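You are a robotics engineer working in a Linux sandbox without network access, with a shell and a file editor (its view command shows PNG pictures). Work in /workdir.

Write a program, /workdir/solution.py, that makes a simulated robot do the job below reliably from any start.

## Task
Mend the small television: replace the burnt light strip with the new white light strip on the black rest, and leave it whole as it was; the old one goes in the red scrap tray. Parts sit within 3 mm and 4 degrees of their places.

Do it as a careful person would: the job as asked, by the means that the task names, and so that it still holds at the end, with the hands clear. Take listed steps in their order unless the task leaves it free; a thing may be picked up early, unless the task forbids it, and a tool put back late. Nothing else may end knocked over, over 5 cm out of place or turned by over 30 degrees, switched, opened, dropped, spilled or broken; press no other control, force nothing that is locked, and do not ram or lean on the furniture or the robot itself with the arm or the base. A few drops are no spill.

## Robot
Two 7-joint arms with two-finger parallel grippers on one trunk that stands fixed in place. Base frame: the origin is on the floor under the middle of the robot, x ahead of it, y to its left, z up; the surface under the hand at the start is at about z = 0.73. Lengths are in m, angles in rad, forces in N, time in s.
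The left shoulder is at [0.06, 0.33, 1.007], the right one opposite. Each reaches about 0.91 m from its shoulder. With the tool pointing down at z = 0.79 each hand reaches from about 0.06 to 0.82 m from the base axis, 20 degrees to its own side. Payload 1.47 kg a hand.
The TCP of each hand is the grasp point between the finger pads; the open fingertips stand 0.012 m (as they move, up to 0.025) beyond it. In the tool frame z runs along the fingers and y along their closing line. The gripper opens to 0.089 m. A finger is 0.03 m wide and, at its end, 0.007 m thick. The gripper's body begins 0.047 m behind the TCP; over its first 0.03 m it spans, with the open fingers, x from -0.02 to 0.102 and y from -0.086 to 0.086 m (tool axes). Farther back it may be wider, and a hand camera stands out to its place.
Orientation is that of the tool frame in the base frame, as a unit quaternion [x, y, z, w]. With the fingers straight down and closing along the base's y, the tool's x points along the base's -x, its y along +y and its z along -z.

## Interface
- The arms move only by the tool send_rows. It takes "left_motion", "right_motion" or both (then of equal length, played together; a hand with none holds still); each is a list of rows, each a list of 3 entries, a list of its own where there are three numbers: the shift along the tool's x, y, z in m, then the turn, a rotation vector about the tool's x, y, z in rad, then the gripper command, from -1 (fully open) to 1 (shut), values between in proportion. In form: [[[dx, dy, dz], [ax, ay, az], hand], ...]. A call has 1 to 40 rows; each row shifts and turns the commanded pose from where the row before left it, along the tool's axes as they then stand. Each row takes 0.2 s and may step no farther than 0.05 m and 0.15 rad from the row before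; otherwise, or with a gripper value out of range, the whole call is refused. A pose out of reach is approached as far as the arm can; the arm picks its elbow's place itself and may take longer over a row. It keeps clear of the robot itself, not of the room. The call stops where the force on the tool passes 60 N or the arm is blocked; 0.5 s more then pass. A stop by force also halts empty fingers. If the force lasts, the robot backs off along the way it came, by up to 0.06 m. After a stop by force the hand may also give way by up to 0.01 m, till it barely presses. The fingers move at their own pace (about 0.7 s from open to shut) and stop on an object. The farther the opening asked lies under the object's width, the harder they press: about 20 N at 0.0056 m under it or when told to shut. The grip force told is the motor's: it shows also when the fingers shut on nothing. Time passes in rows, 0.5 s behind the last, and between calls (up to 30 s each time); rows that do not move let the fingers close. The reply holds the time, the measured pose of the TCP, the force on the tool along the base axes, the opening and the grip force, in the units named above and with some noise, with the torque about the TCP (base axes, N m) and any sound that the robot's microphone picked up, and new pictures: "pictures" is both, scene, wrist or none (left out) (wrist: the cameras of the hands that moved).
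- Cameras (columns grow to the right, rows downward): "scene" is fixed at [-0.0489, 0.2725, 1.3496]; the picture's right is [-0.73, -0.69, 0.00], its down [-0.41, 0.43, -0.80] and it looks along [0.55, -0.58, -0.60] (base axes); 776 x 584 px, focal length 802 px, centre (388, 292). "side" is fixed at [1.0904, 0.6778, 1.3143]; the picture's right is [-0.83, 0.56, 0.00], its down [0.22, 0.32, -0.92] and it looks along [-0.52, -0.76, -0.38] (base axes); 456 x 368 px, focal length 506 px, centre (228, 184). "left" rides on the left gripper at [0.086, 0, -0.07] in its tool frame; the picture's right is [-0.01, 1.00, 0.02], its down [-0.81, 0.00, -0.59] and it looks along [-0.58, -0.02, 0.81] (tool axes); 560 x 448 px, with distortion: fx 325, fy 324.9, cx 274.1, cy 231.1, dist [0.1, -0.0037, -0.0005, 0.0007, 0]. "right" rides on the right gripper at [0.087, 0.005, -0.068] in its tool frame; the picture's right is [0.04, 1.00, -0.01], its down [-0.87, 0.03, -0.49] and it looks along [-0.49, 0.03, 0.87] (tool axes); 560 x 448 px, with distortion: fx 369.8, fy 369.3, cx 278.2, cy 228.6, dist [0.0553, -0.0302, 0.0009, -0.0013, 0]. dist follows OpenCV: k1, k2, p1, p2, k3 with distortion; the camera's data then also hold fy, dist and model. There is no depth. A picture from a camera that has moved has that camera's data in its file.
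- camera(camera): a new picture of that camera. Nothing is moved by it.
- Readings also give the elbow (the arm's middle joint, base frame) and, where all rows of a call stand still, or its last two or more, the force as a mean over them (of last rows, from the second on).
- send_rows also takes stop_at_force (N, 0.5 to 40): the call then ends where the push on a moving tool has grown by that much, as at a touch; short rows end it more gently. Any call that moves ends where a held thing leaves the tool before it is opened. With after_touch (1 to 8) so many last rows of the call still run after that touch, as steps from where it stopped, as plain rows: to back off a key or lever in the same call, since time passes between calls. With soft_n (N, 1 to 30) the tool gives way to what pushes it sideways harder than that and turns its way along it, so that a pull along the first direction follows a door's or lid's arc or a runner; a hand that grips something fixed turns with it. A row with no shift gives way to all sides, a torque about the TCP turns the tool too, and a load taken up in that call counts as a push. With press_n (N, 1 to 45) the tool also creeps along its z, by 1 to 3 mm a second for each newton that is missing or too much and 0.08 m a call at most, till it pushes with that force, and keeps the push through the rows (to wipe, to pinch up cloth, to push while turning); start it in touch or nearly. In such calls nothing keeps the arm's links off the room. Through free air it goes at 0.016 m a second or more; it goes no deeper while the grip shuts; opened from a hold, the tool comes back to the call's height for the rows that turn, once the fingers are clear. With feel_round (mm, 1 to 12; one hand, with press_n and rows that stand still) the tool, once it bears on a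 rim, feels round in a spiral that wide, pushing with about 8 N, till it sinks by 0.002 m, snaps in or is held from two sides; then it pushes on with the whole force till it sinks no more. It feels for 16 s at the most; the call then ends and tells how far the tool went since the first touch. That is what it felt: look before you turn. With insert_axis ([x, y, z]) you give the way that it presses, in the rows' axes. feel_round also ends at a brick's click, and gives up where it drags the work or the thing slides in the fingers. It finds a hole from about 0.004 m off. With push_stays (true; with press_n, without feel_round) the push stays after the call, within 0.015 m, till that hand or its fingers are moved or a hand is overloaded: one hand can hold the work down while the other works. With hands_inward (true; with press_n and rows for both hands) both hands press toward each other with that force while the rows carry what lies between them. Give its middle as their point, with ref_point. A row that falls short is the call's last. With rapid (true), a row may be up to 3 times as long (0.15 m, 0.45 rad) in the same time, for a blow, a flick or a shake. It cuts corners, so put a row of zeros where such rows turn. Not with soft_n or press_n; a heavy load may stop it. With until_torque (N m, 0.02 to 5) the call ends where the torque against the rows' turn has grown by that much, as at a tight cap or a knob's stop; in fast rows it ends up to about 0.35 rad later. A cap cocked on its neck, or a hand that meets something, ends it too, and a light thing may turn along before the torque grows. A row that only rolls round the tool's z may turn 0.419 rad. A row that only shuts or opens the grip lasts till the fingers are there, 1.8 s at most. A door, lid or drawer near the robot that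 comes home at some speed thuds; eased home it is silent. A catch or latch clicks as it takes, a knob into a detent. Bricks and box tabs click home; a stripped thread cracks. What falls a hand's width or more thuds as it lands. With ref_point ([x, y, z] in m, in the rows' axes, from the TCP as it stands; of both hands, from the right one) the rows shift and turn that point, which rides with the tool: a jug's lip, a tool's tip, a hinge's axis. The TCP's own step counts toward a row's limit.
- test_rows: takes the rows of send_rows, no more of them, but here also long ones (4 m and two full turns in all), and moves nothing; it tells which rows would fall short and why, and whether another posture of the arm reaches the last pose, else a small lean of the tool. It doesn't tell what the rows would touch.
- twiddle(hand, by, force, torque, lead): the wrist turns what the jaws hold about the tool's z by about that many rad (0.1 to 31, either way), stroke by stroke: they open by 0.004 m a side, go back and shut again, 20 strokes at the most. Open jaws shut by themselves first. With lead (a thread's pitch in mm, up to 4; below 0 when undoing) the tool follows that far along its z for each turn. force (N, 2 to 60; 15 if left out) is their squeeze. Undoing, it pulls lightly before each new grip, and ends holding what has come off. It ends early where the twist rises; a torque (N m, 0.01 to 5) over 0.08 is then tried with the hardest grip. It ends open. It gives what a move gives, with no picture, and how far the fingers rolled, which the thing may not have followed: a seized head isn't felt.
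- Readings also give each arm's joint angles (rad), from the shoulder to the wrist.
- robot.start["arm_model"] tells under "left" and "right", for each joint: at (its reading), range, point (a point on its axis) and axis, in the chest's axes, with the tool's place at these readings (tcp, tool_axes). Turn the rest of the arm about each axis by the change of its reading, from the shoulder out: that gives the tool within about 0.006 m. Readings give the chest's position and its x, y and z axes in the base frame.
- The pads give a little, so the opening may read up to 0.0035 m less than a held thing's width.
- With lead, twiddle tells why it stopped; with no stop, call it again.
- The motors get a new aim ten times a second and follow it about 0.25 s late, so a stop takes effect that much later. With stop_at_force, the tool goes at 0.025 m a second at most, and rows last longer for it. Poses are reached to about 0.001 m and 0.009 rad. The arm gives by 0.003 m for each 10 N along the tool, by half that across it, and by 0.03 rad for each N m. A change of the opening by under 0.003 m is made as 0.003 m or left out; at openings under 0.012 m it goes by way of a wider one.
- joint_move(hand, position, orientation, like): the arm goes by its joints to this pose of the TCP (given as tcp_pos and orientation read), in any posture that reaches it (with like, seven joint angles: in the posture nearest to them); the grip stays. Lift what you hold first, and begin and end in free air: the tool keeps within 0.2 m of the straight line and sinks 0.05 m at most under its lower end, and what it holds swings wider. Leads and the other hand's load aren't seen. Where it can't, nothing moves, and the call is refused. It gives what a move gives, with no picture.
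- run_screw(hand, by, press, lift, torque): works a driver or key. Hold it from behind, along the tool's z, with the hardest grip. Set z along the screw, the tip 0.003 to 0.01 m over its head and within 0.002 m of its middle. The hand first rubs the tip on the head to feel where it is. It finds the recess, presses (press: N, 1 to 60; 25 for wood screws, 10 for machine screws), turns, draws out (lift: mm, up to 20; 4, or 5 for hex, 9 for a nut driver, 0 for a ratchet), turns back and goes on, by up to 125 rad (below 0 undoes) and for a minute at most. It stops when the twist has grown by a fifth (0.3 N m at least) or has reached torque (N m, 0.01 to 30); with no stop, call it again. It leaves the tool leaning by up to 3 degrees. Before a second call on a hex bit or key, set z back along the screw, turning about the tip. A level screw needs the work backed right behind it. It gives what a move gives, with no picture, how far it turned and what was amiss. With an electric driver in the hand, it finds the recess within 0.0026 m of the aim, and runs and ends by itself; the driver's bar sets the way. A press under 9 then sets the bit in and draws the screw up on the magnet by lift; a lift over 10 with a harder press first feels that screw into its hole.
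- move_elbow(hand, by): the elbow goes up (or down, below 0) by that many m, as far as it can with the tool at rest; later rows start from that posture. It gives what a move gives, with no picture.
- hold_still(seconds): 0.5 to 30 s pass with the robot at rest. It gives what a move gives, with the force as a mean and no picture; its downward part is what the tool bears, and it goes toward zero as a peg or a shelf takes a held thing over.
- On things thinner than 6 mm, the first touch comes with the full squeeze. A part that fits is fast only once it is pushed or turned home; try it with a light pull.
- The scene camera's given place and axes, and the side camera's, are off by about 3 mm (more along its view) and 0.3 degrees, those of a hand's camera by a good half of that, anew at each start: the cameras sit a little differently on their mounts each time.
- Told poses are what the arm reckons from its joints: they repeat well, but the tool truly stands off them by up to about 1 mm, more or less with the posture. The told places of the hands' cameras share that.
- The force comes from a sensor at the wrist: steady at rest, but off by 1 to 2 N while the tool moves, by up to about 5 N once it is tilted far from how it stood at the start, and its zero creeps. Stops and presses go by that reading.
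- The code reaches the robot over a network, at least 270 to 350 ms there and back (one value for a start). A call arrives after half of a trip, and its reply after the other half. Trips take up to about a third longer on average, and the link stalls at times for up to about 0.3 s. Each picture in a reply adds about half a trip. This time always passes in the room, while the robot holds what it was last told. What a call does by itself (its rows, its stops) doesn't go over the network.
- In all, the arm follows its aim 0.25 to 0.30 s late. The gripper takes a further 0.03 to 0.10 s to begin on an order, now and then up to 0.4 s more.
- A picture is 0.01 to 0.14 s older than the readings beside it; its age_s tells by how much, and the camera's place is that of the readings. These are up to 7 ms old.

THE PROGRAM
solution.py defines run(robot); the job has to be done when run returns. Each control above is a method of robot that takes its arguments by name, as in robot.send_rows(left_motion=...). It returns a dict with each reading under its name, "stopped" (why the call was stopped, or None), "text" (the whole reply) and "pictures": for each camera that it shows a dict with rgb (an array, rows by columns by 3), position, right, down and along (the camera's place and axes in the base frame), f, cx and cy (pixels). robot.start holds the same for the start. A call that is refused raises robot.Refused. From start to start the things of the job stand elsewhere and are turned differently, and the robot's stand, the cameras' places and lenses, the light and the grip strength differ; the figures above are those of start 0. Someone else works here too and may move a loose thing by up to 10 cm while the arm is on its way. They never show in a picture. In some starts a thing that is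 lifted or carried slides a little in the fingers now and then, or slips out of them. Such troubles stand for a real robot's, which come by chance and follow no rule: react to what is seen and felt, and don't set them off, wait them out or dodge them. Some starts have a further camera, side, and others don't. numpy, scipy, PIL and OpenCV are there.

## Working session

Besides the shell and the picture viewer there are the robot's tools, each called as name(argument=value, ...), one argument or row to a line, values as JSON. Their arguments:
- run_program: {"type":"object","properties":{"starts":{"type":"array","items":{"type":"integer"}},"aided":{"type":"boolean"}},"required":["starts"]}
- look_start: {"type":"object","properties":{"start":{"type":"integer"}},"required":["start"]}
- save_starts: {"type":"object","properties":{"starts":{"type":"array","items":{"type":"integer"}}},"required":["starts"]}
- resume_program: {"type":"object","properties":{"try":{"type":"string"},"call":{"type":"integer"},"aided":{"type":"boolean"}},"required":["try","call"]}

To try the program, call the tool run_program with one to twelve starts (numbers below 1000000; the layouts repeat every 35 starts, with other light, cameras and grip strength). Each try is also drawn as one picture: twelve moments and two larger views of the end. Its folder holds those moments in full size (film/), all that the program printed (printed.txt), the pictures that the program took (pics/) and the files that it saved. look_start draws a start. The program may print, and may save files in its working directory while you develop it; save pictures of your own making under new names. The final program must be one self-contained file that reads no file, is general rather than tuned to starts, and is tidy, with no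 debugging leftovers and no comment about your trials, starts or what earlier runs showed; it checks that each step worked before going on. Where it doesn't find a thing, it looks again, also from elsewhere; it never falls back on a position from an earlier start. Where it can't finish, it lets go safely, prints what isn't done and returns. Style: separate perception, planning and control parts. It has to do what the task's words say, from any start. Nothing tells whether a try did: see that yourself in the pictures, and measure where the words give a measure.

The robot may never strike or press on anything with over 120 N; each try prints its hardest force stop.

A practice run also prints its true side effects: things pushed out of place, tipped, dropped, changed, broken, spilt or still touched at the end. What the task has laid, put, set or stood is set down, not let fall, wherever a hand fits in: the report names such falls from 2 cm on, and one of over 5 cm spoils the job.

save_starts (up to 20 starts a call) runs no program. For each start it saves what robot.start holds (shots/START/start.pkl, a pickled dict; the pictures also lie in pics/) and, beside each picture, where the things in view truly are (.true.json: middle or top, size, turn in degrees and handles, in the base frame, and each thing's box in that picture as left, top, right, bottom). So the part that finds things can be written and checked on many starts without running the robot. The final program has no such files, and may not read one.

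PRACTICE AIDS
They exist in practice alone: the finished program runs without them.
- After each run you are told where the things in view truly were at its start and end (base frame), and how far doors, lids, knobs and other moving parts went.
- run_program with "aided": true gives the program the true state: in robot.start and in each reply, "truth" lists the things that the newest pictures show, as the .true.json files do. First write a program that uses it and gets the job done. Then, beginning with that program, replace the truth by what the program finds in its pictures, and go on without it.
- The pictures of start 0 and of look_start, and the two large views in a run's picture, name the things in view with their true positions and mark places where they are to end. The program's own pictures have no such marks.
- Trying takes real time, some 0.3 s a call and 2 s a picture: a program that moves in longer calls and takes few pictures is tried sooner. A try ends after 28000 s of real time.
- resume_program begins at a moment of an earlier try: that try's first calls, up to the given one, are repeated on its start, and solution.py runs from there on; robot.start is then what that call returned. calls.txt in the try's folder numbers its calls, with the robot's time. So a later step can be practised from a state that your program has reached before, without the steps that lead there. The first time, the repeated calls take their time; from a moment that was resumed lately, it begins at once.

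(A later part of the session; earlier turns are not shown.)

```bash
cd /workdir && cat src/40_planning.py
```

```text
# =============================================================================
# Planning
# =============================================================================

YAWS = np.radians(np.arange(0, 360, 22.5))
TRAVEL_HEIGHT = 0.12     # of an empty hand above the table
HOVER = 0.06             # of a hand above its grip, for a last look
WRIST = -0.247 * Z       # in the tool frame
ARM_GAP = 0.015          # between the balls that cover the two arms
NOTHING = np.zeros((0, 4))
STATION_RINGS = (0.22, 0.22), (0.3, 0.34), (0.38, 0.18), (0.48, 0.36), (0.55, 0.2)    # reach and height


def cheapest(options, further_cost):
    """Of (cost, option) pairs, the option with the least cost plus further cost; None if all are infinite."""
    best, least = None, np.inf
    for cost, option in sorted(options, key=lambda pair: pair[0]):
        if cost >= least:
            break
        total = cost + further_cost(option)
        if total < least:
            best, least = option, total
    return best


def gap_between(balls, others):
    return (cdist(balls[:, :3], others[:, :3]) - balls[:, 3:] - others[:, 3]).min(initial=np.inf)


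def rim_of(points):
    """Points along the four sides of the level rectangle that encloses these points at their top."""
    corners = np.insert(cv2.boxPoints(cv2.minAreaRect(np.float32(points[:, :2]))), 2, points[:, 2].max(), axis=1)
    return np.linspace(corners, np.roll(corners, 1, 0), 6, axis=1).reshape(-1, 3)


def hidden_share(eye, rim, balls):
    """How much of a rim the balls hide from an eye: of its long or of its short sides, whichever is more."""
    rays, middles = rim - eye, balls[:, :3] - eye
    along = middles @ unit(rays).T
    hits = (np.sum(middles ** 2, 1)[:, None] - along ** 2 < balls[:, 3:] ** 2) & (along > 0) & (balls[:, 2:3] > rim[0, 2] + 0.01)
    return hits.any(0).reshape(2, 2, -1).mean((0, 2)).max()


def overlap(corners, others):
    """Whether two convex bodies overlap as seen from above."""
    outlines = (cv2.convexHull(np.float32(1000 * points[:, :2])) for points in (corners, others))
    return cv2.intersectConvexConvex(*outlines)[0] > 0


class Arm:
    """One arm's kinematics. Postures are kept inside the joints' ranges, with the elbow up."""
    RANGE = np.array([(-2.3, 2.3), (-1.5, 1.9), (-1, 1), (0.55, 3.1), (-1.9, 1.9), (-0.45, 2.55), (-2.75, 2.75)])
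    USED_JOINTS = [0, 1, 3, 4, 5, 6]

    def __init__(self, start, hand):
        model = start["arm_model"][hand]
        chest = pose_of(np.transpose(start["chest axes"]), start["chest position"])
        self.told_joints = np.array(model["at"])
        self.points, self.axes = apply(chest, model["point"]), unit(np.array(model["axis"]) @ chest[:3, :3].T)
        self.told_tool = chest @ pose_of(Rotation.from_matrix(np.transpose(model["tool_axes"])).as_matrix(), model["tcp"])
        self.shoulder, self.side = self.points[0], SIDE[hand]

    def chain(self, joints):
        """The tool's pose, and a point and the direction of each joint's axis."""
        moved, points, axes = np.eye(4), [], []
        for point, axis, angle in zip(self.points, self.axes, joints - self.told_joints):
            points.append(apply(moved, point))
            axes.append(moved[:3, :3] @ axis)
            rotation = cv2.Rodrigues(axis * angle)[0]
            moved = moved @ pose_of(rotation, point - rotation @ point)
        return moved @ self.told_tool, np.array(points), np.array(axes)

    def leeway(self, joints):
        return min(np.min(joints - self.RANGE[:, 0]), np.min(self.RANGE[:, 1] - joints))

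    def posture(self, tool):
        """Joint angles that reach this pose, or None."""
        wrist = apply(tool, WRIST) - self.shoulder
        if np.linalg.norm(wrist) > 0.72:
            return None
        bearing, sign = np.arctan2(wrist[1], wrist[0]), np.sign(self.axes[0, 2])
        roll = (bearing - yaw_of(tool)) % (2 * np.pi) - np.pi
        joints = np.array([sign * bearing, 0.4, 0, 1.8, 0, 1.0, sign * roll])
        for _ in range(18):
            reached, points, axes = self.chain(joints)
            error = np.append(tool[:3, 3] - reached[:3, 3], 0.3 * rotation_vector(tool @ inverse(reached)))
            if np.linalg.norm(error) < 2e-4:
                joints = (joints + np.pi) % (2 * np.pi) - np.pi
                return joints if self.leeway(joints) > 0 else None
            jacobian = np.hstack([np.cross(axes, reached[:3, 3] - points), 0.3 * axes])[self.USED_JOINTS]
            step = np.linalg.solve(jacobian @ jacobian.T + 1e-5 * np.eye(6), jacobian @ error)
            joints[self.USED_JOINTS] += step * min(1, 0.5 / np.abs(step).max())
        return None

    def skeleton(self, joints):
        """Points along the middle of the links, which bulge outward at the elbow and before the wrist."""
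        tool, points, axes = self.chain(joints)
        wrist, (elbow_out, back, wrist_out) = points[5], self.side * axes[3:6]
        return np.array([points[0], points[2], points[3] + 0.07 * elbow_out, wrist + 0.3 * back, wrist + 0.17 * back,
                         wrist + 0.03 * back + 0.07 * wrist_out, wrist - 0.025 * wrist_out,
                         apply(tool, WRIST), apply(tool, -0.17 * Z)])

    def balls(self, joints, opening):
        """Rows of x, y, z and radius that cover the hand and the links."""
        skeleton = self.skeleton(joints)
        links = np.vstack([np.linspace(start, end, 2 + int(np.linalg.norm(end - start) / 0.05))
                           for start, end in zip(skeleton, skeleton[1:])])
        hand = apply(self.chain(joints)[0], hand_points(round(opening, 3), 0.03))
        return np.vstack([np.insert(hand, 3, 0.012, axis=1), np.insert(links, 3, 0.06, axis=1)])


def open_width(part):
    """How far the fingers open to go round a part."""
    return round(part.grip_width + (0.022 if isinstance(part, Panel) else 0.014), 3)


def pinch(part, spot, yaw, lean, rise):
    """Fingers round a spot of a part, down to its height. Leaning ones take it nearer to their lower corner,
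    where their end has risen by `rise`."""
    inset = np.clip(rise / max(abs(np.sin(lean)), 1e-9), 0.005, FINGER_HALF_WIDTH)
    contact = shift(np.sign(lean) * (inset - FINGER_HALF_WIDTH), 0, tip_length(part.grip_width))
    return shift(*spot) @ raised(downward(yaw, lean), inset * abs(np.sin(lean))) @ inverse(contact)


def grips(part):
    """Ways to hold a part, as (cost, the tool's pose in the part's frame)."""
    if isinstance(part, Panel):    # by the middle of a long side of its frame
        for side, yaw, lean, y in itertools.product((-1, 1), (-np.pi / 2, np.pi / 2), (0, -0.12, 0.12), (0, -0.02, 0.02)):
            spot = side * (part.half[0] - part.rim / 2), y, 0.0015 - part.depth
            yield 0.3 * (side > 0) + 4 * abs(lean) + 30 * abs(y), pinch(part, spot, yaw, lean, 1)
        return
    gap, rise = (0.0002, 0.0012) if isinstance(part, Strip) else (0.0045, 0.002)    # a strip by its middle lens
    for yaw, lean in itertools.product(YAWS, np.radians([0, 8, -8, 16, -16, 24, -24, 32, 40])):
        yield abs(lean) + 0.3 * abs(np.cos(yaw)), pinch(part, gap * Z, yaw, lean, rise)


def pries(screen, case):
    """Ways to pry the screen off, as (cost, grip, prop, the propped wall's normal) in the screen's frame.

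    One hand grips the frame in a near corner. The other, shut and slanting, presses its fingertips against
    the case's wall just below, so that their friction holds the case down.
    """
    fingertips = box_corners((-FINGER_HALF_WIDTH, FINGER_HALF_WIDTH), (-0.007, 0.007), (tip_length(0.0),))
    for corner, axis, lean, roll, swing, slant in itertools.product(
            (-X - Y, -X + Y), (X, Y), (0, -0.12, -0.24), (-1, 1), np.linspace(-0.75, 0.75, 7), (0.87, 0.75)):
        outward = corner * axis
        yaw = np.arctan2(outward[1], outward[0])
        spot = corner * np.append(screen.half - screen.rim / 2, 0) - outward * (screen.rim / 2 + FINGER_HALF_WIDTH + 0.003)
        grip = pinch(screen, spot + (0.0015 - screen.depth) * Z, yaw, lean, 1)
        slanted = turn(Z, yaw + swing) @ turn(Y, slant) @ downward(roll * np.pi / 2)
        tips = apply(slanted, fingertips)
        foremost = tips[tips @ outward < np.min(tips @ outward) + 1e-4].mean(0)
        contact = corner * np.append(case.half, 0) - 0.014 * (corner - outward) + (screen.bottom - 0.006) * Z
        cost = 0.05 * abs(outward[0]) - lean + 0.25 * abs(swing) - 0.5 * slant
        yield cost, grip, shift(*contact - foremost) @ slanted, outward


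def approach_to(prop, outward):
    """Where the propping hand waits, and from where it feels for the wall."""
    return shift(*0.1 * outward + 0.08 * Z) @ prop, shift(*0.008 * outward) @ prop


@dataclass
class Route:
    """Straight up to `leave`, by the joints through the (pose, posture) stations, and straight on to the target."""
    leave: np.ndarray
    stations: list
    swept: np.ndarray


class Planner:
    """Chooses poses and paths. `state` tells the hands' joints, poses and openings and is only read."""

    def __init__(self, start, state):
        self.state, self.bench = state, None
        self.arms = {hand: Arm(start, hand) for hand in HANDS}
        self.cameras = {hand: View(start["pictures"][hand]) for hand in HANDS}
        self.known_open = np.vstack([self.body(hand)[:, :2] for hand in HANDS])
        self.bounds = self.wall = self.stations = None
        self.vain_eyes, self.tried_grips = [], []    # of the step at hand: a further attempt looks and grips elsewhere

    def forget_attempts(self):
        self.vain_eyes, self.tried_grips = [], []

    def use(self, bench):
        """The hands keep over the mat and where the robot has been; the links keep off the wall at the mat's end."""
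        self.bench = bench
        i, j = np.nonzero(bench.bare_mat)
        mat = np.vstack([np.column_stack([bench.grid.xs[i], bench.grid.ys[j]]), bench.case.corners(margin=0.03)[:, :2]])
        hull = ConvexHull(np.vstack([self.known_open, mat]))
        self.known_open, self.bounds = hull.points[hull.vertices], hull.equations
        yaw = np.radians((cv2.minAreaRect(np.float32(1000 * mat))[2] + 45) % 90 - 45)
        to_wall = np.array([np.sin(yaw), -np.cos(yaw)])
        self.wall = to_wall, max(np.max(mat @ to_wall) + 0.035, self.arms["right"].shoulder[:2] @ to_wall + 0.071)
        self.stations = {hand: list(self.spread_stations(hand, yaw)) for hand in HANDS}

    def spread_stations(self, hand, ahead):
        """(pose, posture) pairs well above the table, from the outside inward, to wait at or to pass through."""
        for bearing, (reach, height), roll in itertools.product(
                ahead + np.radians(np.arange(75, -46, -15)) * SIDE[hand], STATION_RINGS, (1, 2, 3)):
            tool = (level((*self.arms[hand].shoulder[:2], self.bench.table + height), bearing)
                    @ shift(reach) @ downward(roll * np.pi / 2))
            posture = self.posture(hand, tool) if tool[0, 3] > 0.2 and self.has_room(tool, FULL_OPENING, 0.02) else None
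            if posture is not None:
                yield tool, posture

    def out_of_bounds(self, points):
        return np.max(points[:, :2] @ self.bounds[:, :2].T + self.bounds[:, 2])

    def wall_gap(self, hand, joints):
        to_wall, limit = self.wall
        return limit - np.max(self.arms[hand].skeleton(joints)[:, :2] @ to_wall)

    def posture(self, hand, tool):
        """Joint angles that reach this pose with room to spare, also from the trunk and the other shoulder; or None."""
        wrist = apply(tool, WRIST)[:2]
        if np.linalg.norm(wrist) < 0.2 or np.linalg.norm(wrist - self.arms[OTHER[hand]].shoulder[:2]) < 0.25:
            return None
        joints = self.arms[hand].posture(tool)
        fine = joints is not None and self.arms[hand].leeway(joints) > 0.12 and self.wall_gap(hand, joints) > 0
        return joints if fine else None

    def body(self, hand):
        return self.arms[hand].balls(self.state.joints(hand), self.state.opening(hand))

    def bodies_at(self, hand, tools, opening):
        arm = self.arms[hand]
        postures = [arm.posture(tool) for tool in tools]
        return np.vstack([arm.balls(self.state.joints(hand) if joints is None else joints, opening) for joints in postures])

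    def effort(self, hand, *tools):
        """A small cost for going to these poses in turn, and for nearness to the wall; infinite if one is out of reach."""
        joints, cost = self.state.joints(hand), 0.0
        for index, tool in enumerate(tools):
            posture = self.posture(hand, tool)
            if posture is None or (index and abs(posture[6] - joints[6]) > 2.5):
                return np.inf
            joints, cost = posture, cost + self.swing_cost(hand, joints, posture)
        return cost

    def swing_cost(self, hand, joints, posture):
        return 0.015 * np.abs(posture - joints).sum() + 2 * max(0.0, 0.025 - self.wall_gap(hand, posture))

    def station_gaps(self, hand, room):
        """(gap, pose, posture) of each station, with the gap that an arm waiting there leaves to a room."""
        for tool, posture in self.stations[hand]:
            yield gap_between(self.arms[hand].balls(posture, self.state.opening(hand)), room), tool, posture

    def crowding(self, hand, room):
        """A cost if the other arm has to leave this room; infinite if it has nowhere to go."""
        if gap_between(room, self.body(OTHER[hand])) > 2 * ARM_GAP:
            return 0.0
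        return next((cost for least, cost in ((0.11, 0.05), (0.05, 0.3))
                     if any(gap > least for gap, _, _ in self.station_gaps(OTHER[hand], room))), np.inf)

    def has_room(self, tool, opening, margin, ignoring=()):
        """Whether a hand stays off the table, the parts, the walls and the leaflet that leans behind the set."""
        points = apply(tool, hand_points(round(opening, 3), 0.006 if margin < 0.005 else 0.015))
        case, heights = self.bench.case, points[:, 2] - self.bench.table
        behind = apply(inverse(case.pose), points)[:, 0] - case.half[0]
        if heights.min() < margin or np.any(behind > 0.7 * heights) or self.out_of_bounds(points) > 0.08:
            return False
        for part in self.bench.placed_parts():
            if part not in ignoring:
                local = apply(inverse(part.pose), points[heights < 0.12 + margin])
                blocks = (grown(block, margin).T for block in part.blocks())
                if any(np.all((local > low) & (local < high), 1).any() for low, high in blocks):
                    return False
        return True

    def swing_room(self, hand, postures, opening, obstacle):
        """Balls that cover an arm as it swings through these postures; None if it would meet something.
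        An arm that is already near the wall or the obstacle only mustn't get nearer."""
        arm = self.arms[hand]
        swept = [arm.balls(postures[0], opening)]
        least_wall_gap = min(-0.008, self.wall_gap(hand, postures[0]) - 0.002)
< truncated lines 278-281 >
...rm.balls(joints, opening))
                if (gap_between(swept[-1], obstacle) < least_gap or self.wall_gap(hand, joints) < least_wall_gap
                        or not self.has_room(arm.chain(joints)[0], opening, 0.02)):
                    return None
        return np.vstack(swept[1:])

    def route(self, hand, target, opening, obstacle=NOTHING, detours=True):
        """An empty hand's way to a pose: straight, else in one swing above the parts, else in two. None if blocked."""
        start, opening = self.state.tool(hand), round(opening, 3)
        arrived = self.bodies_at(hand, [target], opening)
        if gap_between(arrived, obstacle) < ARM_GAP:
            return None
        if self.is_near(hand, target):
            line = steps_between(start, target, 9)
            swept = self.bodies_at(hand, line[1::2], opening)
            if (self.effort(hand, *line[1::2]) < np.inf and all(self.has_room(tool, opening, 0.005) for tool in line)
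                    and gap_between(swept, obstacle) > ARM_GAP):
                return Route(start, [], swept)
        leave, arm = self.aloft(start, opening), self.arms[hand]
        first, last = arm.posture(leave), arm.posture(self.aloft(target, opening))
        if last is None:
            return None
        if first is None or difference(start, leave)[0] < 0.005:
            first = self.state.joints(hand)
        for vias in itertools.chain([[]], self.detours(hand, first, last) if detours else []):
            swept = self.swing_room(hand, [first, *vias, last], opening, obstacle)
            if swept is not None:
                stations = [(arm.chain(joints)[0], joints) for joints in (*vias, last)]
                return Route(leave, stations, np.vstack([swept, arrived]))
        return None

    def is_near(self, hand, target):
        """Whether a pose is near enough for a straight line; on a long one the elbow drifts sideways."""
        posture = self.posture(hand, target)
        if posture is None:
            return False
        change = np.abs(posture - self.state.joints(hand))
        return change.sum() < 2.7 and (change[[0, 2]].sum() < 0.3 or difference(self.state.tool(hand), target)[0] < 0.07)

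    def aloft(self, tool, opening):
        lowest = apply(tool, hand_points(round(opening, 3), 0.03))[:, 2].min()
        return raised(tool, max(0, self.bench.table + TRAVEL_HEIGHT - lowest))

    def detours(self, hand, first, last):
        """Lists of postures to pass through, the shortest first: a station, or the arm drawn aside, up or in."""
        options = [[posture] for _, posture in self.stations[hand]]
        for aside, (shoulder, elbow) in itertools.product((0, -0.3, 0.3, -0.6, 0.6), ((0, 0), (-0.3, 0), (-0.45, 0.45), (0, -0.3))):
            drawn = np.array([aside, shoulder, 0, elbow, 0, -shoulder - elbow, 0])
            options += [[first + drawn], [last + drawn], [first + drawn, last + drawn]]
        yield from sorted((vias for vias in options if min(map(self.arms[hand].leeway, vias)) > 0),
                          key=lambda vias: np.linalg.norm(np.diff([first, *vias, last], axis=0), axis=1).sum())

    def waiting_pose(self, hand, swept):
        """Where a hand can best wait while the other arm sweeps this room; None if it can't do better than it stands."""
        opening, other, now = self.state.opening(hand), self.body(OTHER[hand]), gap_between(self.body(hand), swept)
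        options = [(self.swing_cost(hand, self.state.joints(hand), posture) - min(gap, 0.1) - 20 * min(gap, 2 * ARM_GAP), tool)
                   for gap, tool, posture in self.station_gaps(hand, swept) if gap > now + 0.005]
        for detours in (False, True):
            for _, tool in sorted(options, key=lambda option: option[0])[:8 if detours else None]:
                if self.route(hand, tool, opening, other, detours):
                    return tool
        return None

    def resting_pose(self, hand):
        """A station high above the table, ahead of the hand's shoulder and a little away from the wall."""
        ahead, joints = self.arms[hand].shoulder + (0.3, 0.06, 0.1), self.state.joints(hand)
        return min(self.stations[hand], key=lambda station: np.linalg.norm(station[0][:3, 3] - ahead)
                   + self.swing_cost(hand, joints, station[1]))[0]

    def viewpoint(self, hands, points, obstacle=NOTHING, unlike=()):
        """A hand, and its pose, whose camera has a clear view of the points from nearby and from other sides than `unlike`."""
        middle, rim, options = points.mean(0), rim_of(points), []
        for hand in hands:
            mount, fingers = self.state.mounts[hand], finger_balls(self.state.opening(hand))
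            in_the_way = np.vstack([obstacle, self.body(OTHER[hand])])
            for yaw, lean, upward in itertools.product(YAWS, (0, 0.35, -0.25, -0.5, 0.7, 1.0), (0.12, 0.3)):
                turned = downward(yaw, lean) @ mount
                sight = turned[:3, :3] @ unit(np.array([0, -upward, 1]))
                repeat = sum(max(0, sight @ unit(middle - eye) - 0.8) for eye in (*unlike, *self.vain_eyes))
                cameras = ((away, pose_of(turned[:3, :3], middle - away * sight)) for away in np.arange(0.17, 0.65, 0.025))
                framing = (pair for pair in cameras if self.cameras[hand].frames(points, pair[1]))
                for away, camera in itertools.islice(framing, 0, 12, 2):
                    tool = camera @ inverse(mount)
                    balls = np.vstack([in_the_way, np.column_stack([apply(tool, fingers[:, :3]), fingers[:, 3]])])
                    hidden = hidden_share(camera[:3, 3], rim, balls)
                    options.append((away + 0.4 * (1 + sight[2]) + 2 * repeat + 1.5 * hidden ** 2, (hand, tool)))

        def further_cost(option):
            hand, tool = option
            effort, opening = self.effort(hand, tool), self.state.opening(hand)
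            if effort == np.inf or not self.has_room(tool, opening, 0.025) or self.posture(hand, self.aloft(tool, opening)) is None:
                return np.inf
            body, across = self.bodies_at(hand, [tool], opening), max(0, -SIDE[hand] * apply(tool, WRIST)[1])
            return effort + 0.5 * across + 2 * self.crowding(hand, body) if gap_between(body, obstacle) > 2 * ARM_GAP else np.inf
        return cheapest(options, further_cost)

    def sidestep(self, hand, points):
        """A pose, turned as the hand is now but well away, from which its camera still takes in the points."""
        def further_cost(tool):
            fine = self.cameras[hand].frames(points, tool @ self.state.mounts[hand]) and self.has_room(tool, FULL_OPENING, 0.04)
            if not fine:
                return np.inf
            return self.effort(hand, tool) + 0.2 * self.crowding(hand, self.bodies_at(hand, [tool], FULL_OPENING))
        directions = unit(box_corners(*[(-1, 0, 1)] * 3))
        return cheapest([(-length, shift(*length * direction) @ self.state.tool(hand))
                         for length in (0.18, 0.14, 0.1) for direction in directions if direction.any()], further_cost)

    def grip_effort(self, hand, part, grip, places):
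        """The cost of holding a part by this grip where it is and at the other places."""
        poses, opening = (part.pose, *places), open_width(part)
        effort = self.effort(hand, *(tool for pose in poses for tool in (self.aloft(pose @ grip, opening), pose @ grip)))
        if effort == np.inf or not all(self.has_room(pose @ grip, opening, 0.001, [part]) for pose in poses):
            return np.inf
        tool = part.pose @ grip
        repeats = sum(difference(tool, tried)[0] < 0.015 and abs(tool[:3, 1] @ tried[:3, 1]) > 0.9 for tried in self.tried_grips)
        room = np.vstack([self.carry_room(hand, part, grip, [pose]) for pose in poses])
        return effort + 0.25 * repeats + self.crowding(hand, room)

    def grip(self, part, *places, hands=HANDS):
        """The hand and the grip with which to bring a part to these places, or None."""
        options = [(cost, (hand, grip)) for cost, grip in grips(part) for hand in hands]
        return cheapest(options, lambda option: self.grip_effort(option[0], part, option[1], places))

    def righting(self, post, place):
        """The hand, the grip and the pose with which to stand a toppled post in a place, or None.
        The hand may not turn far enough, but a post that leans a little tips onto its foot by itself."""
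        above = inverse(post.pose) @ level(apply(post.pose, post.middle), yaw_of(post.pose))
        holds = [(hand, above @ downward(yaw, lean) @ shift(aside, 0, 0.003 - tip_length(post.grip_width))) for hand, yaw, lean, aside
                 in itertools.product(HANDS, (0, np.pi), np.radians(np.arange(-24, 49, 8)), (-0.009, 0, 0.009))]
        holds = [(hand, grip) for hand, grip in holds if self.grip_effort(hand, post, grip, []) < np.inf]
        goals = [(4 * tilt ** 2, level(place[:3, 3] + 0.002 * Z, yaw_of(post.pose) + yaw) @ turn_about(post.half[0] * X, Y, tilt))
                 for tilt in (0, 0.25, 0.45, 0.6) for yaw in np.linspace(-2.4, 2.4, 13)]
        return cheapest([(cost, (*hold, goal)) for cost, goal in goals for hold in holds],
                        lambda option: 0.1 * self.grip_effort(option[0], post, option[1], option[2:]))

    def fingertip_on(self, part, spot):
        """A hand, and its pose in the part's frame, that puts its shut fingertips on a spot; or None."""
        options = [(abs(lean), (hand, shift(*spot) @ downward(yaw, lean) @ shift(z=-tip_length(0.0))))
                   for hand, yaw, lean in itertools.product(HANDS, YAWS, (0, 0.2, -0.2, 0.4))]

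        def further_cost(option):
            hand, tool = option[0], part.pose @ option[1]
            effort = self.effort(hand, self.aloft(tool, 0.0), tool)
            fine = effort < np.inf and self.has_room(tool, 0.0, 0.005, [part])
            return effort + self.crowding(hand, self.bodies_at(hand, [tool], 0.0)) if fine else np.inf
        return cheapest(options, further_cost)

    def pry(self):
        """The pulling hand, its grip, the other hand's prop and the propped wall's normal; or None."""
        screen = self.bench.screen

        def further_cost(option):
            hand, grip, prop, outward = option
            waiting, near = (screen.pose @ pose for pose in approach_to(prop, outward))
            effort = self.effort(OTHER[hand], self.aloft(waiting, 0.0), waiting, near)
            if effort == np.inf or not all(self.has_room(tool, 0.0, 0.001) for tool in (waiting, raised(near, -0.008))):
                return np.inf
            puller = self.bodies_at(hand, [screen.pose @ grip], open_width(screen))
            gaps = [gap_between(puller, self.bodies_at(OTHER[hand], [tool], 0.0)) for tool in (waiting, near)]
            fine = gaps[0] > 2 * ARM_GAP and gaps[1] > -0.015    # the hands' balls are generous
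            return effort + self.grip_effort(hand, screen, grip, []) if fine else np.inf
        return cheapest([(cost, (hand, *way)) for cost, *way in pries(screen, self.bench.case) for hand in HANDS], further_cost)

    def parking_places(self, part):
        """(cost, pose) of the bare places where a panel fits. Other things stand close round the mat, so its edge is shunned."""
        bench, places = self.bench, []
        free = bench.bare.copy()
        for other in bench.placed_parts():
            if other is not part:
                cells = np.column_stack(bench.grid.cells(other.corners(margin=0.005))[::-1])
                cv2.fillConvexPoly(free, cv2.convexHull(cells.astype(np.int32)), 0)
        room, room_on_mat = (bench.grid.inset(area) for area in (free, bench.bare_mat))
        footprint = box_surface((*part.box()[:2], (0, 0)), 0.012)[::2]
        for x, y, yaw in itertools.product(np.arange(-0.2, 0.11, 0.025), np.arange(-0.45, 0.46, 0.01), np.linspace(-1.56, 1.56, 13)):
            pose = bench.on_table(part, bench.case.pose @ level((x, y, 0), yaw))
            cells = bench.grid.cells(apply(pose, footprint))
            if room[cells].min() > 0.008:
                merit = 4 * min(room[cells].min(), 0.04) + 15 * min(room_on_mat[cells].min(), 0.03) + bench.bare_mat[cells].mean()
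                places.append((np.hypot(x, y) + 0.1 * abs(yaw) - merit, pose))
        return places

    def parking(self, part):
        """The hand, the grip and the place with which to lay a panel aside, or None. The diffuser may go onto the screen."""
        bench, places = self.bench, self.parking_places(part)
        if part is bench.diffuser:
            places.append((-2.0, raised(bench.on_table(bench.screen, bench.screen.pose), -part.bottom)))
        holds = [(cost, hand, grip) for hand, (cost, grip) in itertools.product(HANDS, grips(part))
                 if self.grip_effort(hand, part, grip, []) < np.inf]
        options = [(cost + place_cost, (hand, grip, place)) for place_cost, place in places for cost, hand, grip in holds]
        return cheapest(options, lambda option: 0.3 * self.grip_effort(option[0], part, option[1], option[2:]))

    def carry_path(self, part, goal):
        """A held part's poses on a way that skims what lies below and ends just above the goal."""
        case, (length, angle) = self.bench.case, difference(part.pose, goal)
        poses = steps_between(part.pose, goal, int(max(length / 0.025, angle / 0.1)) + 1)
        back = case.pose[:3, 0]    # no corner may swing out toward the leaflet
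        reaches = np.array([np.max(part.corners(pose) @ back) for pose in poses])
        excess = np.maximum(reaches - np.linspace(reaches[0], reaches[-1], len(poses)), 0)
        poses = [shift(*-amount * back) @ pose for pose, amount in zip(poses, excess)]
        others = [other.corners() for other in self.bench.placed_parts() if other is not part]
        tops = np.array([max([self.bench.table + 0.012] + [corners[:, 2].max() for corners in others
                                                           if overlap(part.corners(pose, 0.03), corners)])
                         for pose in poses])
        tops = np.minimum(np.maximum.accumulate(tops), np.maximum.accumulate(tops[::-1])[::-1])
        if isinstance(part, Post) and case.covers(part.corners()):    # it only has to clear the pins and the lenses
            tops[:] = case.pose[2, 3] - case.depth + 0.005
        clearance = 0.025 if isinstance(part, Panel) else 0.01    # a panel may sag in the grip
        return [raised(pose, top + clearance - part.corners(pose)[:, 2].min()) for pose, top in zip(poses, tops)]

    def carry_room(self, hand, part, grip, path):
        """Balls that cover the arm and its load along a path."""
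        stations = path[::3] + path[-1:]
        load = np.vstack([apply(pose, box_surface(part.box(), 0.04)) for pose in stations])
        arm = self.bodies_at(hand, [pose @ grip for pose in stations + [raised(path[-1], HOVER)]], open_width(part))
        return np.vstack([arm, np.insert(load, 3, 0.02, axis=1)])
```

```bash
cd /workdir && cat src/20_view.py; cat /tmp/x0.py /tmp/x1.py; cat build.py; cat dev/sub.py; cat dev/r.sh
```

```text
# =============================================================================
# Perception
# =============================================================================

class View:
    """One picture with its camera; a hand's picture also knows the tool's pose and opening."""

    def __init__(self, picture, tool=None, opening=None, mount_error=np.eye(4)):
        self.rgb = np.asarray(picture["rgb"], np.float32)
        self.tool, self.opening = tool, opening
        axes = np.column_stack([picture[key] for key in ("right", "down", "along")])
        self.camera = pose_of(Rotation.from_matrix(axes).as_matrix(), picture["position"])
        self.focal = np.array([picture["f"], picture.get("fy", picture["f"])], float)
        self.centre = np.array([picture["cx"], picture["cy"]], float) - 0.5
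        self.distortion = np.array(picture.get("dist", np.zeros(5)), float)
        self.open_area = np.zeros(self.rgb.shape[:2], np.uint8)
        self.open_area[4:-4, 4:-4] = 1
        self._channels = {}
        if tool is not None:
            self.camera = tool @ mount_error @ inverse(tool) @ self.camera
            for box in hand_boxes(opening)[:6]:
                self.hide(apply(tool, box_corners(*grown(box, 0.001))))

    @property
    def eye(self):
        return self.camera[:3, 3]

    def project(self, points, camera=None):
        """Pixels of points; those well outside the field of view land far off the picture."""
        local = apply(inverse(self.camera if camera is None else camera), points)
        depth = np.maximum(local[..., 2], 1e-3)
        x, y = np.clip(local[..., 0] / depth, -5, 5), np.clip(local[..., 1] / depth, -5, 5)
        k1, k2, p1, p2, k3 = self.distortion
        r2 = np.minimum(x * x + y * y, 1.7)
        radial = 1 + r2 * (k1 + r2 * (k2 + r2 * k3))
        bent = np.stack([x * radial + 2 * p1 * x * y + p2 * (r2 + 2 * x * x),
                         y * radial + 2 * p2 * x * y + p1 * (r2 + 2 * y * y)], -1)
        return bent * self.focal + self.centre

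    def on_plane(self, pixel, height):
        """The point at this height that a pixel shows."""
        bent = ((np.asarray(pixel, float) - self.centre) / self.focal).reshape(1, 1, 2)
        straight = cv2.undistortPoints(bent, np.eye(3), self.distortion).ravel()
        ray = self.camera[:3, :3] @ np.append(straight, 1.0)
        return self.eye + ray * (height - self.eye[2]) / ray[2]

    def hide(self, corners):
        """Leave out of all measurements what a convex body covers."""
        hull = cv2.convexHull(np.rint(self.project(corners)).astype(np.int32))
        cv2.fillConvexPoly(self.open_area, hull, 0)

    def hide_balls(self, balls):
        depths = apply(inverse(self.camera), balls[:, :3])[:, 2]
        for pixel, radius, depth in zip(self.project(balls[:, :3]), balls[:, 3], depths):
            if depth > radius:
                cv2.circle(self.open_area, np.rint(pixel).astype(int).tolist(), int(self.focal[0] * radius / depth), 0, -1)

    def frames(self, points, camera=None, border=12):
        """Whether all the points lie inside the picture."""
        pixels = self.project(points, camera)
        return bool(np.all((pixels > border) & (pixels < np.array(self.open_area.shape[::-1]) - border)))

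    def shows(self, pixels):
        rows, columns = self.open_area.shape
        return self.open_area[np.clip(np.rint(pixels[..., 1]), 0, rows - 1).astype(int),
                              np.clip(np.rint(pixels[..., 0]), 0, columns - 1).astype(int)] > 0

    def channel(self, weights):
        """A mix of the logarithms of red, green and blue, so that the exposure drops out of its steps."""
        if weights not in self._channels:
            self._channels[weights] = np.log(self.rgb + 20) @ np.float32(weights)
        return self._channels[weights]


def sample(image, pixels):
    flat = pixels.reshape(len(pixels), -1, 2).astype(np.float32)
    values = cv2.remap(image, flat, None, cv2.INTER_LINEAR, borderMode=cv2.BORDER_REPLICATE)
    return values.reshape(pixels.shape[:-1] + image.shape[2:])


BRIGHTNESS, REDNESS, BLUENESS = (0.3, 0.4, 0.3), (1.0, -1.0, 0.0), (-1.0, 0.0, 1.0)
CRIMSON = (1.0, -2.0, 1.0)    # tells red from the brown of wood


@dataclass
class Edges:
    """Points on a part's edges, with the edge's direction and the side on which the channel is higher."""
    points: np.ndarray
    tangents: np.ndarray
    uphill: np.ndarray

    def __add__(self, other):
        return Edges(*(np.vstack(pair) for pair in zip(vars(self).values(), vars(other).values())))

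    def __getitem__(self, chosen):
        return Edges(self.points[chosen], self.tangents[chosen], self.uphill[chosen])

    def moved(self, pose):
        return Edges(apply(pose, self.points), self.tangents @ pose[:3, :3].T, self.uphill @ pose[:3, :3].T)


NO_EDGES = Edges(*np.zeros((3, 0, 3)))


def circle(middle, radius, count=10):
    """A level circle round a dark spot."""
    angles = np.arange(count) * 2 * np.pi / count
    outward = np.column_stack([np.cos(angles), np.sin(angles), np.zeros(count)])
    return Edges(middle + radius * outward, np.cross(Z, outward), outward)


def line(start, end, uphill, spacing):
    start, end = np.array(start, float), np.array(end, float)
    count = max(2, round(np.linalg.norm(end - start) / spacing))
    points = np.linspace(start, end, count + 2)[1:-1]
    return Edges(points, np.tile(unit(end - start), (count, 1)), np.tile(uphill, (count, 1)).astype(float))


@dataclass
class Matches:
    """Where one view shows a model's edge points, and which of them it could have shown."""
    view: View
    edges: Edges
    pixels: np.ndarray
    normals: np.ndarray
    expected: Edges


def match_edges(view, edges, pose, weights, reach, least_step=0.02):
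    """Look across each edge, `reach` pixels to either side, for a step of the right sign."""
    placed = edges.moved(pose)
    pixels = view.project(placed.points)
    along = unit(view.project(placed.points + 1e-3 * placed.tangents) - pixels)
    normals = along[:, ::-1] * (1, -1)
    normals *= np.sign(np.sum(normals * (view.project(placed.points + 1e-3 * placed.uphill) - pixels), 1))[:, None]
    seen = view.shows(pixels) & view.shows(pixels + reach * normals) & view.shows(pixels - reach * normals)
    edges, pixels, along, normals = edges[seen], pixels[seen], along[seen], normals[seen]
    if not seen.any():
        return Matches(view, edges, pixels, normals, edges)
    offsets = np.arange(-reach - 1.5, reach + 1.6, 0.5)
    grid = (pixels[:, None, None] + offsets[None, :, None, None] * normals[:, None, None]
            + np.arange(-2, 3)[None, None, :, None] * along[:, None, None])
    colours = sample(view.rgb, grid).mean(2)
    ahead, behind, offsets = colours[:, 4:], colours[:, :-4], offsets[2:-2]
    steps = np.log((ahead + 20) / (behind + 20)) @ weights
    is_peak = (steps[:, 1:-1] >= steps[:, :-2]) & (steps[:, 1:-1] >= steps[:, 2:])
    merit = np.sqrt(np.maximum(steps[:, 1:-1], 0)) * is_peak * np.exp(-0.5 * (offsets[1:-1] / reach) ** 2)
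    index, best = np.arange(len(pixels)), merit.argmax(1) + 1
    # The step's middle is taken in plain intensities: logarithms would draw it to the dark side.
    mix = weights / (ahead[index, best] + behind[index, best] + 40)
    slopes = np.einsum("nkc,nc->nk", ahead - behind, mix) * (np.abs(offsets - offsets[best, None]) <= 1.5)
    slopes = np.maximum(slopes - 0.5 * slopes.max(1, keepdims=True), 1e-9)
    found = pixels + normals * (slopes @ offsets / slopes.sum(1))[:, None]
    good = (merit.max(1) > 0) & (steps[index, best] > least_step)
    return Matches(view, edges[good], found[good], normals[good], edges)


def robust_solve(residuals, freedom, prior, tolerance):
    """Gauss-Newton on pixel residuals, with each unknown held near `prior` by its `freedom`."""
    values = np.zeros(len(freedom))
    start = residuals(values)
    jacobian = np.column_stack([(residuals(1e-5 * axis) - start) / 1e-5 for axis in np.eye(len(freedom))])
    stiffness = 1 / np.maximum(freedom, 1e-7) ** 2
    errors = start
    for width in tolerance * np.array([3, 2, 1.5, 1, 1, 1]):
        weighted = jacobian.T / (1 + (errors / width) ** 2) ** 2
        values = np.linalg.solve(weighted @ jacobian + np.diag(stiffness), stiffness * prior - weighted @ start)
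        errors = start + jacobian @ values
    return values, errors


def nudge(values):
    """A small shift, turn and growth as one matrix."""
    return shift(*values[:3]) @ turn(values[3:6]) @ np.diag([1 + values[6]] * 3 + [1])


def pixel_errors(matches, pose):
    return np.concatenate([np.sum((m.view.project(apply(pose, m.edges.points)) - m.pixels) * m.normals, 1)
                           for m in matches])


def finger_outline():
    """The outline of the open fingertips as the hand's own camera sees it, in the tool frame."""
    pad, tip, back, front = FULL_OPENING / 2, 0.0106, -0.0152, 0.0144
    edges = NO_EDGES
    for side in (1, -1):
        inner, outer = side * pad, side * (pad + 0.0071)
        edges += line((-0.011, inner, tip), (0.011, inner, tip), -side * Y, 0.0015)
        edges += line((back, inner, tip - 0.005), (back, inner, tip - 0.022), -side * Y, 0.0015)
        edges += line((front, inner + side * 0.002, tip), (front, outer - side * 0.0006, tip), Z, 0.0007)
        edges += line((0.015, outer, tip - 0.004), (0.015, outer, tip - 0.014), side * Y, 0.0015)
    return edges


def measure_mount_error(pictures, tools):
    """How a hand's camera sits off its told place, from where it sees its own open fingers."""
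    views = [View(picture) for picture in pictures]
    for view, tool in zip(views, tools):
        view.camera = inverse(tool) @ view.camera
    best, best_share = np.eye(4), 0.0
    for depth in (0.0, -0.005, 0.005):
        pose = shift(-0.6 * depth, 0, 0.8 * depth)
        for reach in (14, 8, 4, 2):
            matches = [match_edges(view, finger_outline(), pose, BRIGHTNESS, reach, 0.1) for view in views]
            step, errors = robust_solve(lambda values: pixel_errors(matches, pose @ shift(*values)),
                                        np.full(3, 0.01), np.zeros(3), reach / 3)
            pose = pose @ shift(*step)
        share = np.sum(np.abs(errors) < 0.7) / max(1, sum(len(m.expected.points) for m in matches))
        if share > best_share:
            best, best_share = inverse(pose), share
    return best, best_share


class TopView:
    """A level grid on which pictures are laid out as if seen from straight above."""

    def __init__(self, middle, radius, cell):
        self.cell = cell
        self.xs, self.ys = (middle[i] + np.arange(-radius, radius, cell) for i in (0, 1))

    def pixels(self, view, plane):
        """Pixels of the grid's points; `plane` is the pose of the grid."""
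        xs, ys = np.meshgrid(self.xs, self.ys, indexing="ij")
        return view.project(apply(plane, np.stack([xs, ys, np.zeros_like(xs)], -1)))

    def inset(self, area):
        """How far inside an area each cell lies."""
        return cv2.distanceTransform(np.uint8(area), cv2.DIST_L2, 3) * self.cell

    def cells(self, points):
        index = np.rint((np.asarray(points)[..., :2] - (self.xs[0], self.ys[0])) / self.cell).astype(int)
        index = np.clip(index, 0, (len(self.xs) - 1, len(self.ys) - 1))
        return index[..., 0], index[..., 1]


def run(robot):
    H = Hands.__new__(Hands)
    H.robot, H.readings = robot, dict(robot.start)
    H.aims = {h: H.tool(h) for h in HANDS}; H.asked_openings = {"left": 0.0285, "right": 0.0}
    H.zero_forces, H.sounds = {h: np.zeros(3) for h in HANDS}, ""
    h = "right"
    def tell(tag, pic=True):
        t = ""
        if pic:
            r = robot.camera(camera=h); cv2.imwrite("mine_%s.png" % tag, r["pictures"][h]["rgb"][:, :, ::-1])
            t = [(x["centre"], x["tilt"], x["foot_top_z"]) for x in r["truth"] if "post" in x["name"] and x["centre"][0] < 0.62 and x["centre"][1] > 0.03]
        print(tag, H.tool(h)[:3, 3].round(4), np.round(H.force(h), 1), H.opening(h), H.heard(), t)
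    tell("a")
    start = H.aims[h]
    H.set_opening(h, 0.02)
    H.move(h, raised(start, 0.024))
    H.set_opening(h, 0.0)
    start = start @ shift(y=0.0035)
    H.move(h, raised(start, 0.024)); tell("f")
    H.touch(h, raised(start, 0.002)); tell("g")
    start = H.tool(h)
    for k in range(16):
        tool = H.tool(h)[:3, 3]
        strain = H.aims[h][:3, 3] - tool
        lateral = strain[:2] * (1 + 0.002 / max(-strain[2], 0.004))
        H.strain({h: [pose_of(H.aims[h][:3, :3], (*(start[:2, 3] + lateral), H.aims[h][2, 3] - 0.002))]})
        done = "snap" in H.sounds
        tell("h%d %s" % (k, (1000 * (H.aims[h][:3, 3] - H.tool(h)[:3, 3])).round(1)), done or k % 2 == 1)
        if done: break
    H.strain({h: [raised(start, H.tool(h)[2, 3] - start[2, 3])]}, rows=3)
    H.move(h, raised(start, 0.04)); tell("i")
"""build.py [final] | [resume RUN STEP [CALL]] [stop STEP] [extra FILE]"""
import sys,glob,re
a=sys.argv[1:]
s='\n\n\n'.join(open(f).read().strip('\n') for f in sorted(glob.glob('/workdir/src/*.py')))+'\n'
if 'final' not in a:
    res=None
    if 'resume' in a:
        i=a.index('resume'); run,step=a[i+1],int(a[i+2])
        call=int(a[i+3]) if len(a)>i+3 and a[i+3].isdigit() else min(int(re.findall(r'_(\d+)\.pkl',f)[0]) for f in glob.glob(f'/workdir/runs/{run}/state{step}_*.pkl'))
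        res=(run,step,call); print(res)
    if 'extra' in a: s+=open(a[a.index('extra')+1]).read()
    s+=f"\nDROPS,NDROPS={(eval(a[a.index('drops')+1]),int(a[a.index('drops')+2])) if 'drops' in a else (None,0)}"
    s+=f"\nRESUME={res}\nSTOP={int(a[a.index('stop')+1]) if 'stop' in a else None}\n"+open('/workdir/dev/tail.py').read()
open('/workdir/solution.py','w').write(s)
def sub(f,a,b):
    f='/workdir/'+f
    s=open(f).read(); assert s.count(a)==1,(f,a,s.count(a)); open(f,'w').write(s.replace(a,b))

G='src/10_geometry.py'; V='src/20_view.py'; T='src/30_parts.py'; F='src/35_finding.py'; P='src/40_planning.py'; C='src/50_control.py'; S='src/60_skills.py'; J='src/70_job.py'
def cut(f,a,b,new):
    s=open('/workdir/'+f).read(); i=s.index(a); j=s.index(b,i) if b else len(s); open('/workdir/'+f,'w').write(s[:i]+new+s[j:])
for d in /workdir/runs/$1_*; do echo "## $(basename $d) $(tail -1 $d/log.txt | cut -c1-150)"; grep -E "TROUBLE|MISSED|leant|REFUSED|thud|left the|slid|slip|crack|Traceback" $d/log.txt | cut -c1-${W:-190} | head -${N:-12}; grep "short" $d/log.txt | awk '{printf "%s %s, ", substr($2,1,3), $NF}'; echo; done
```

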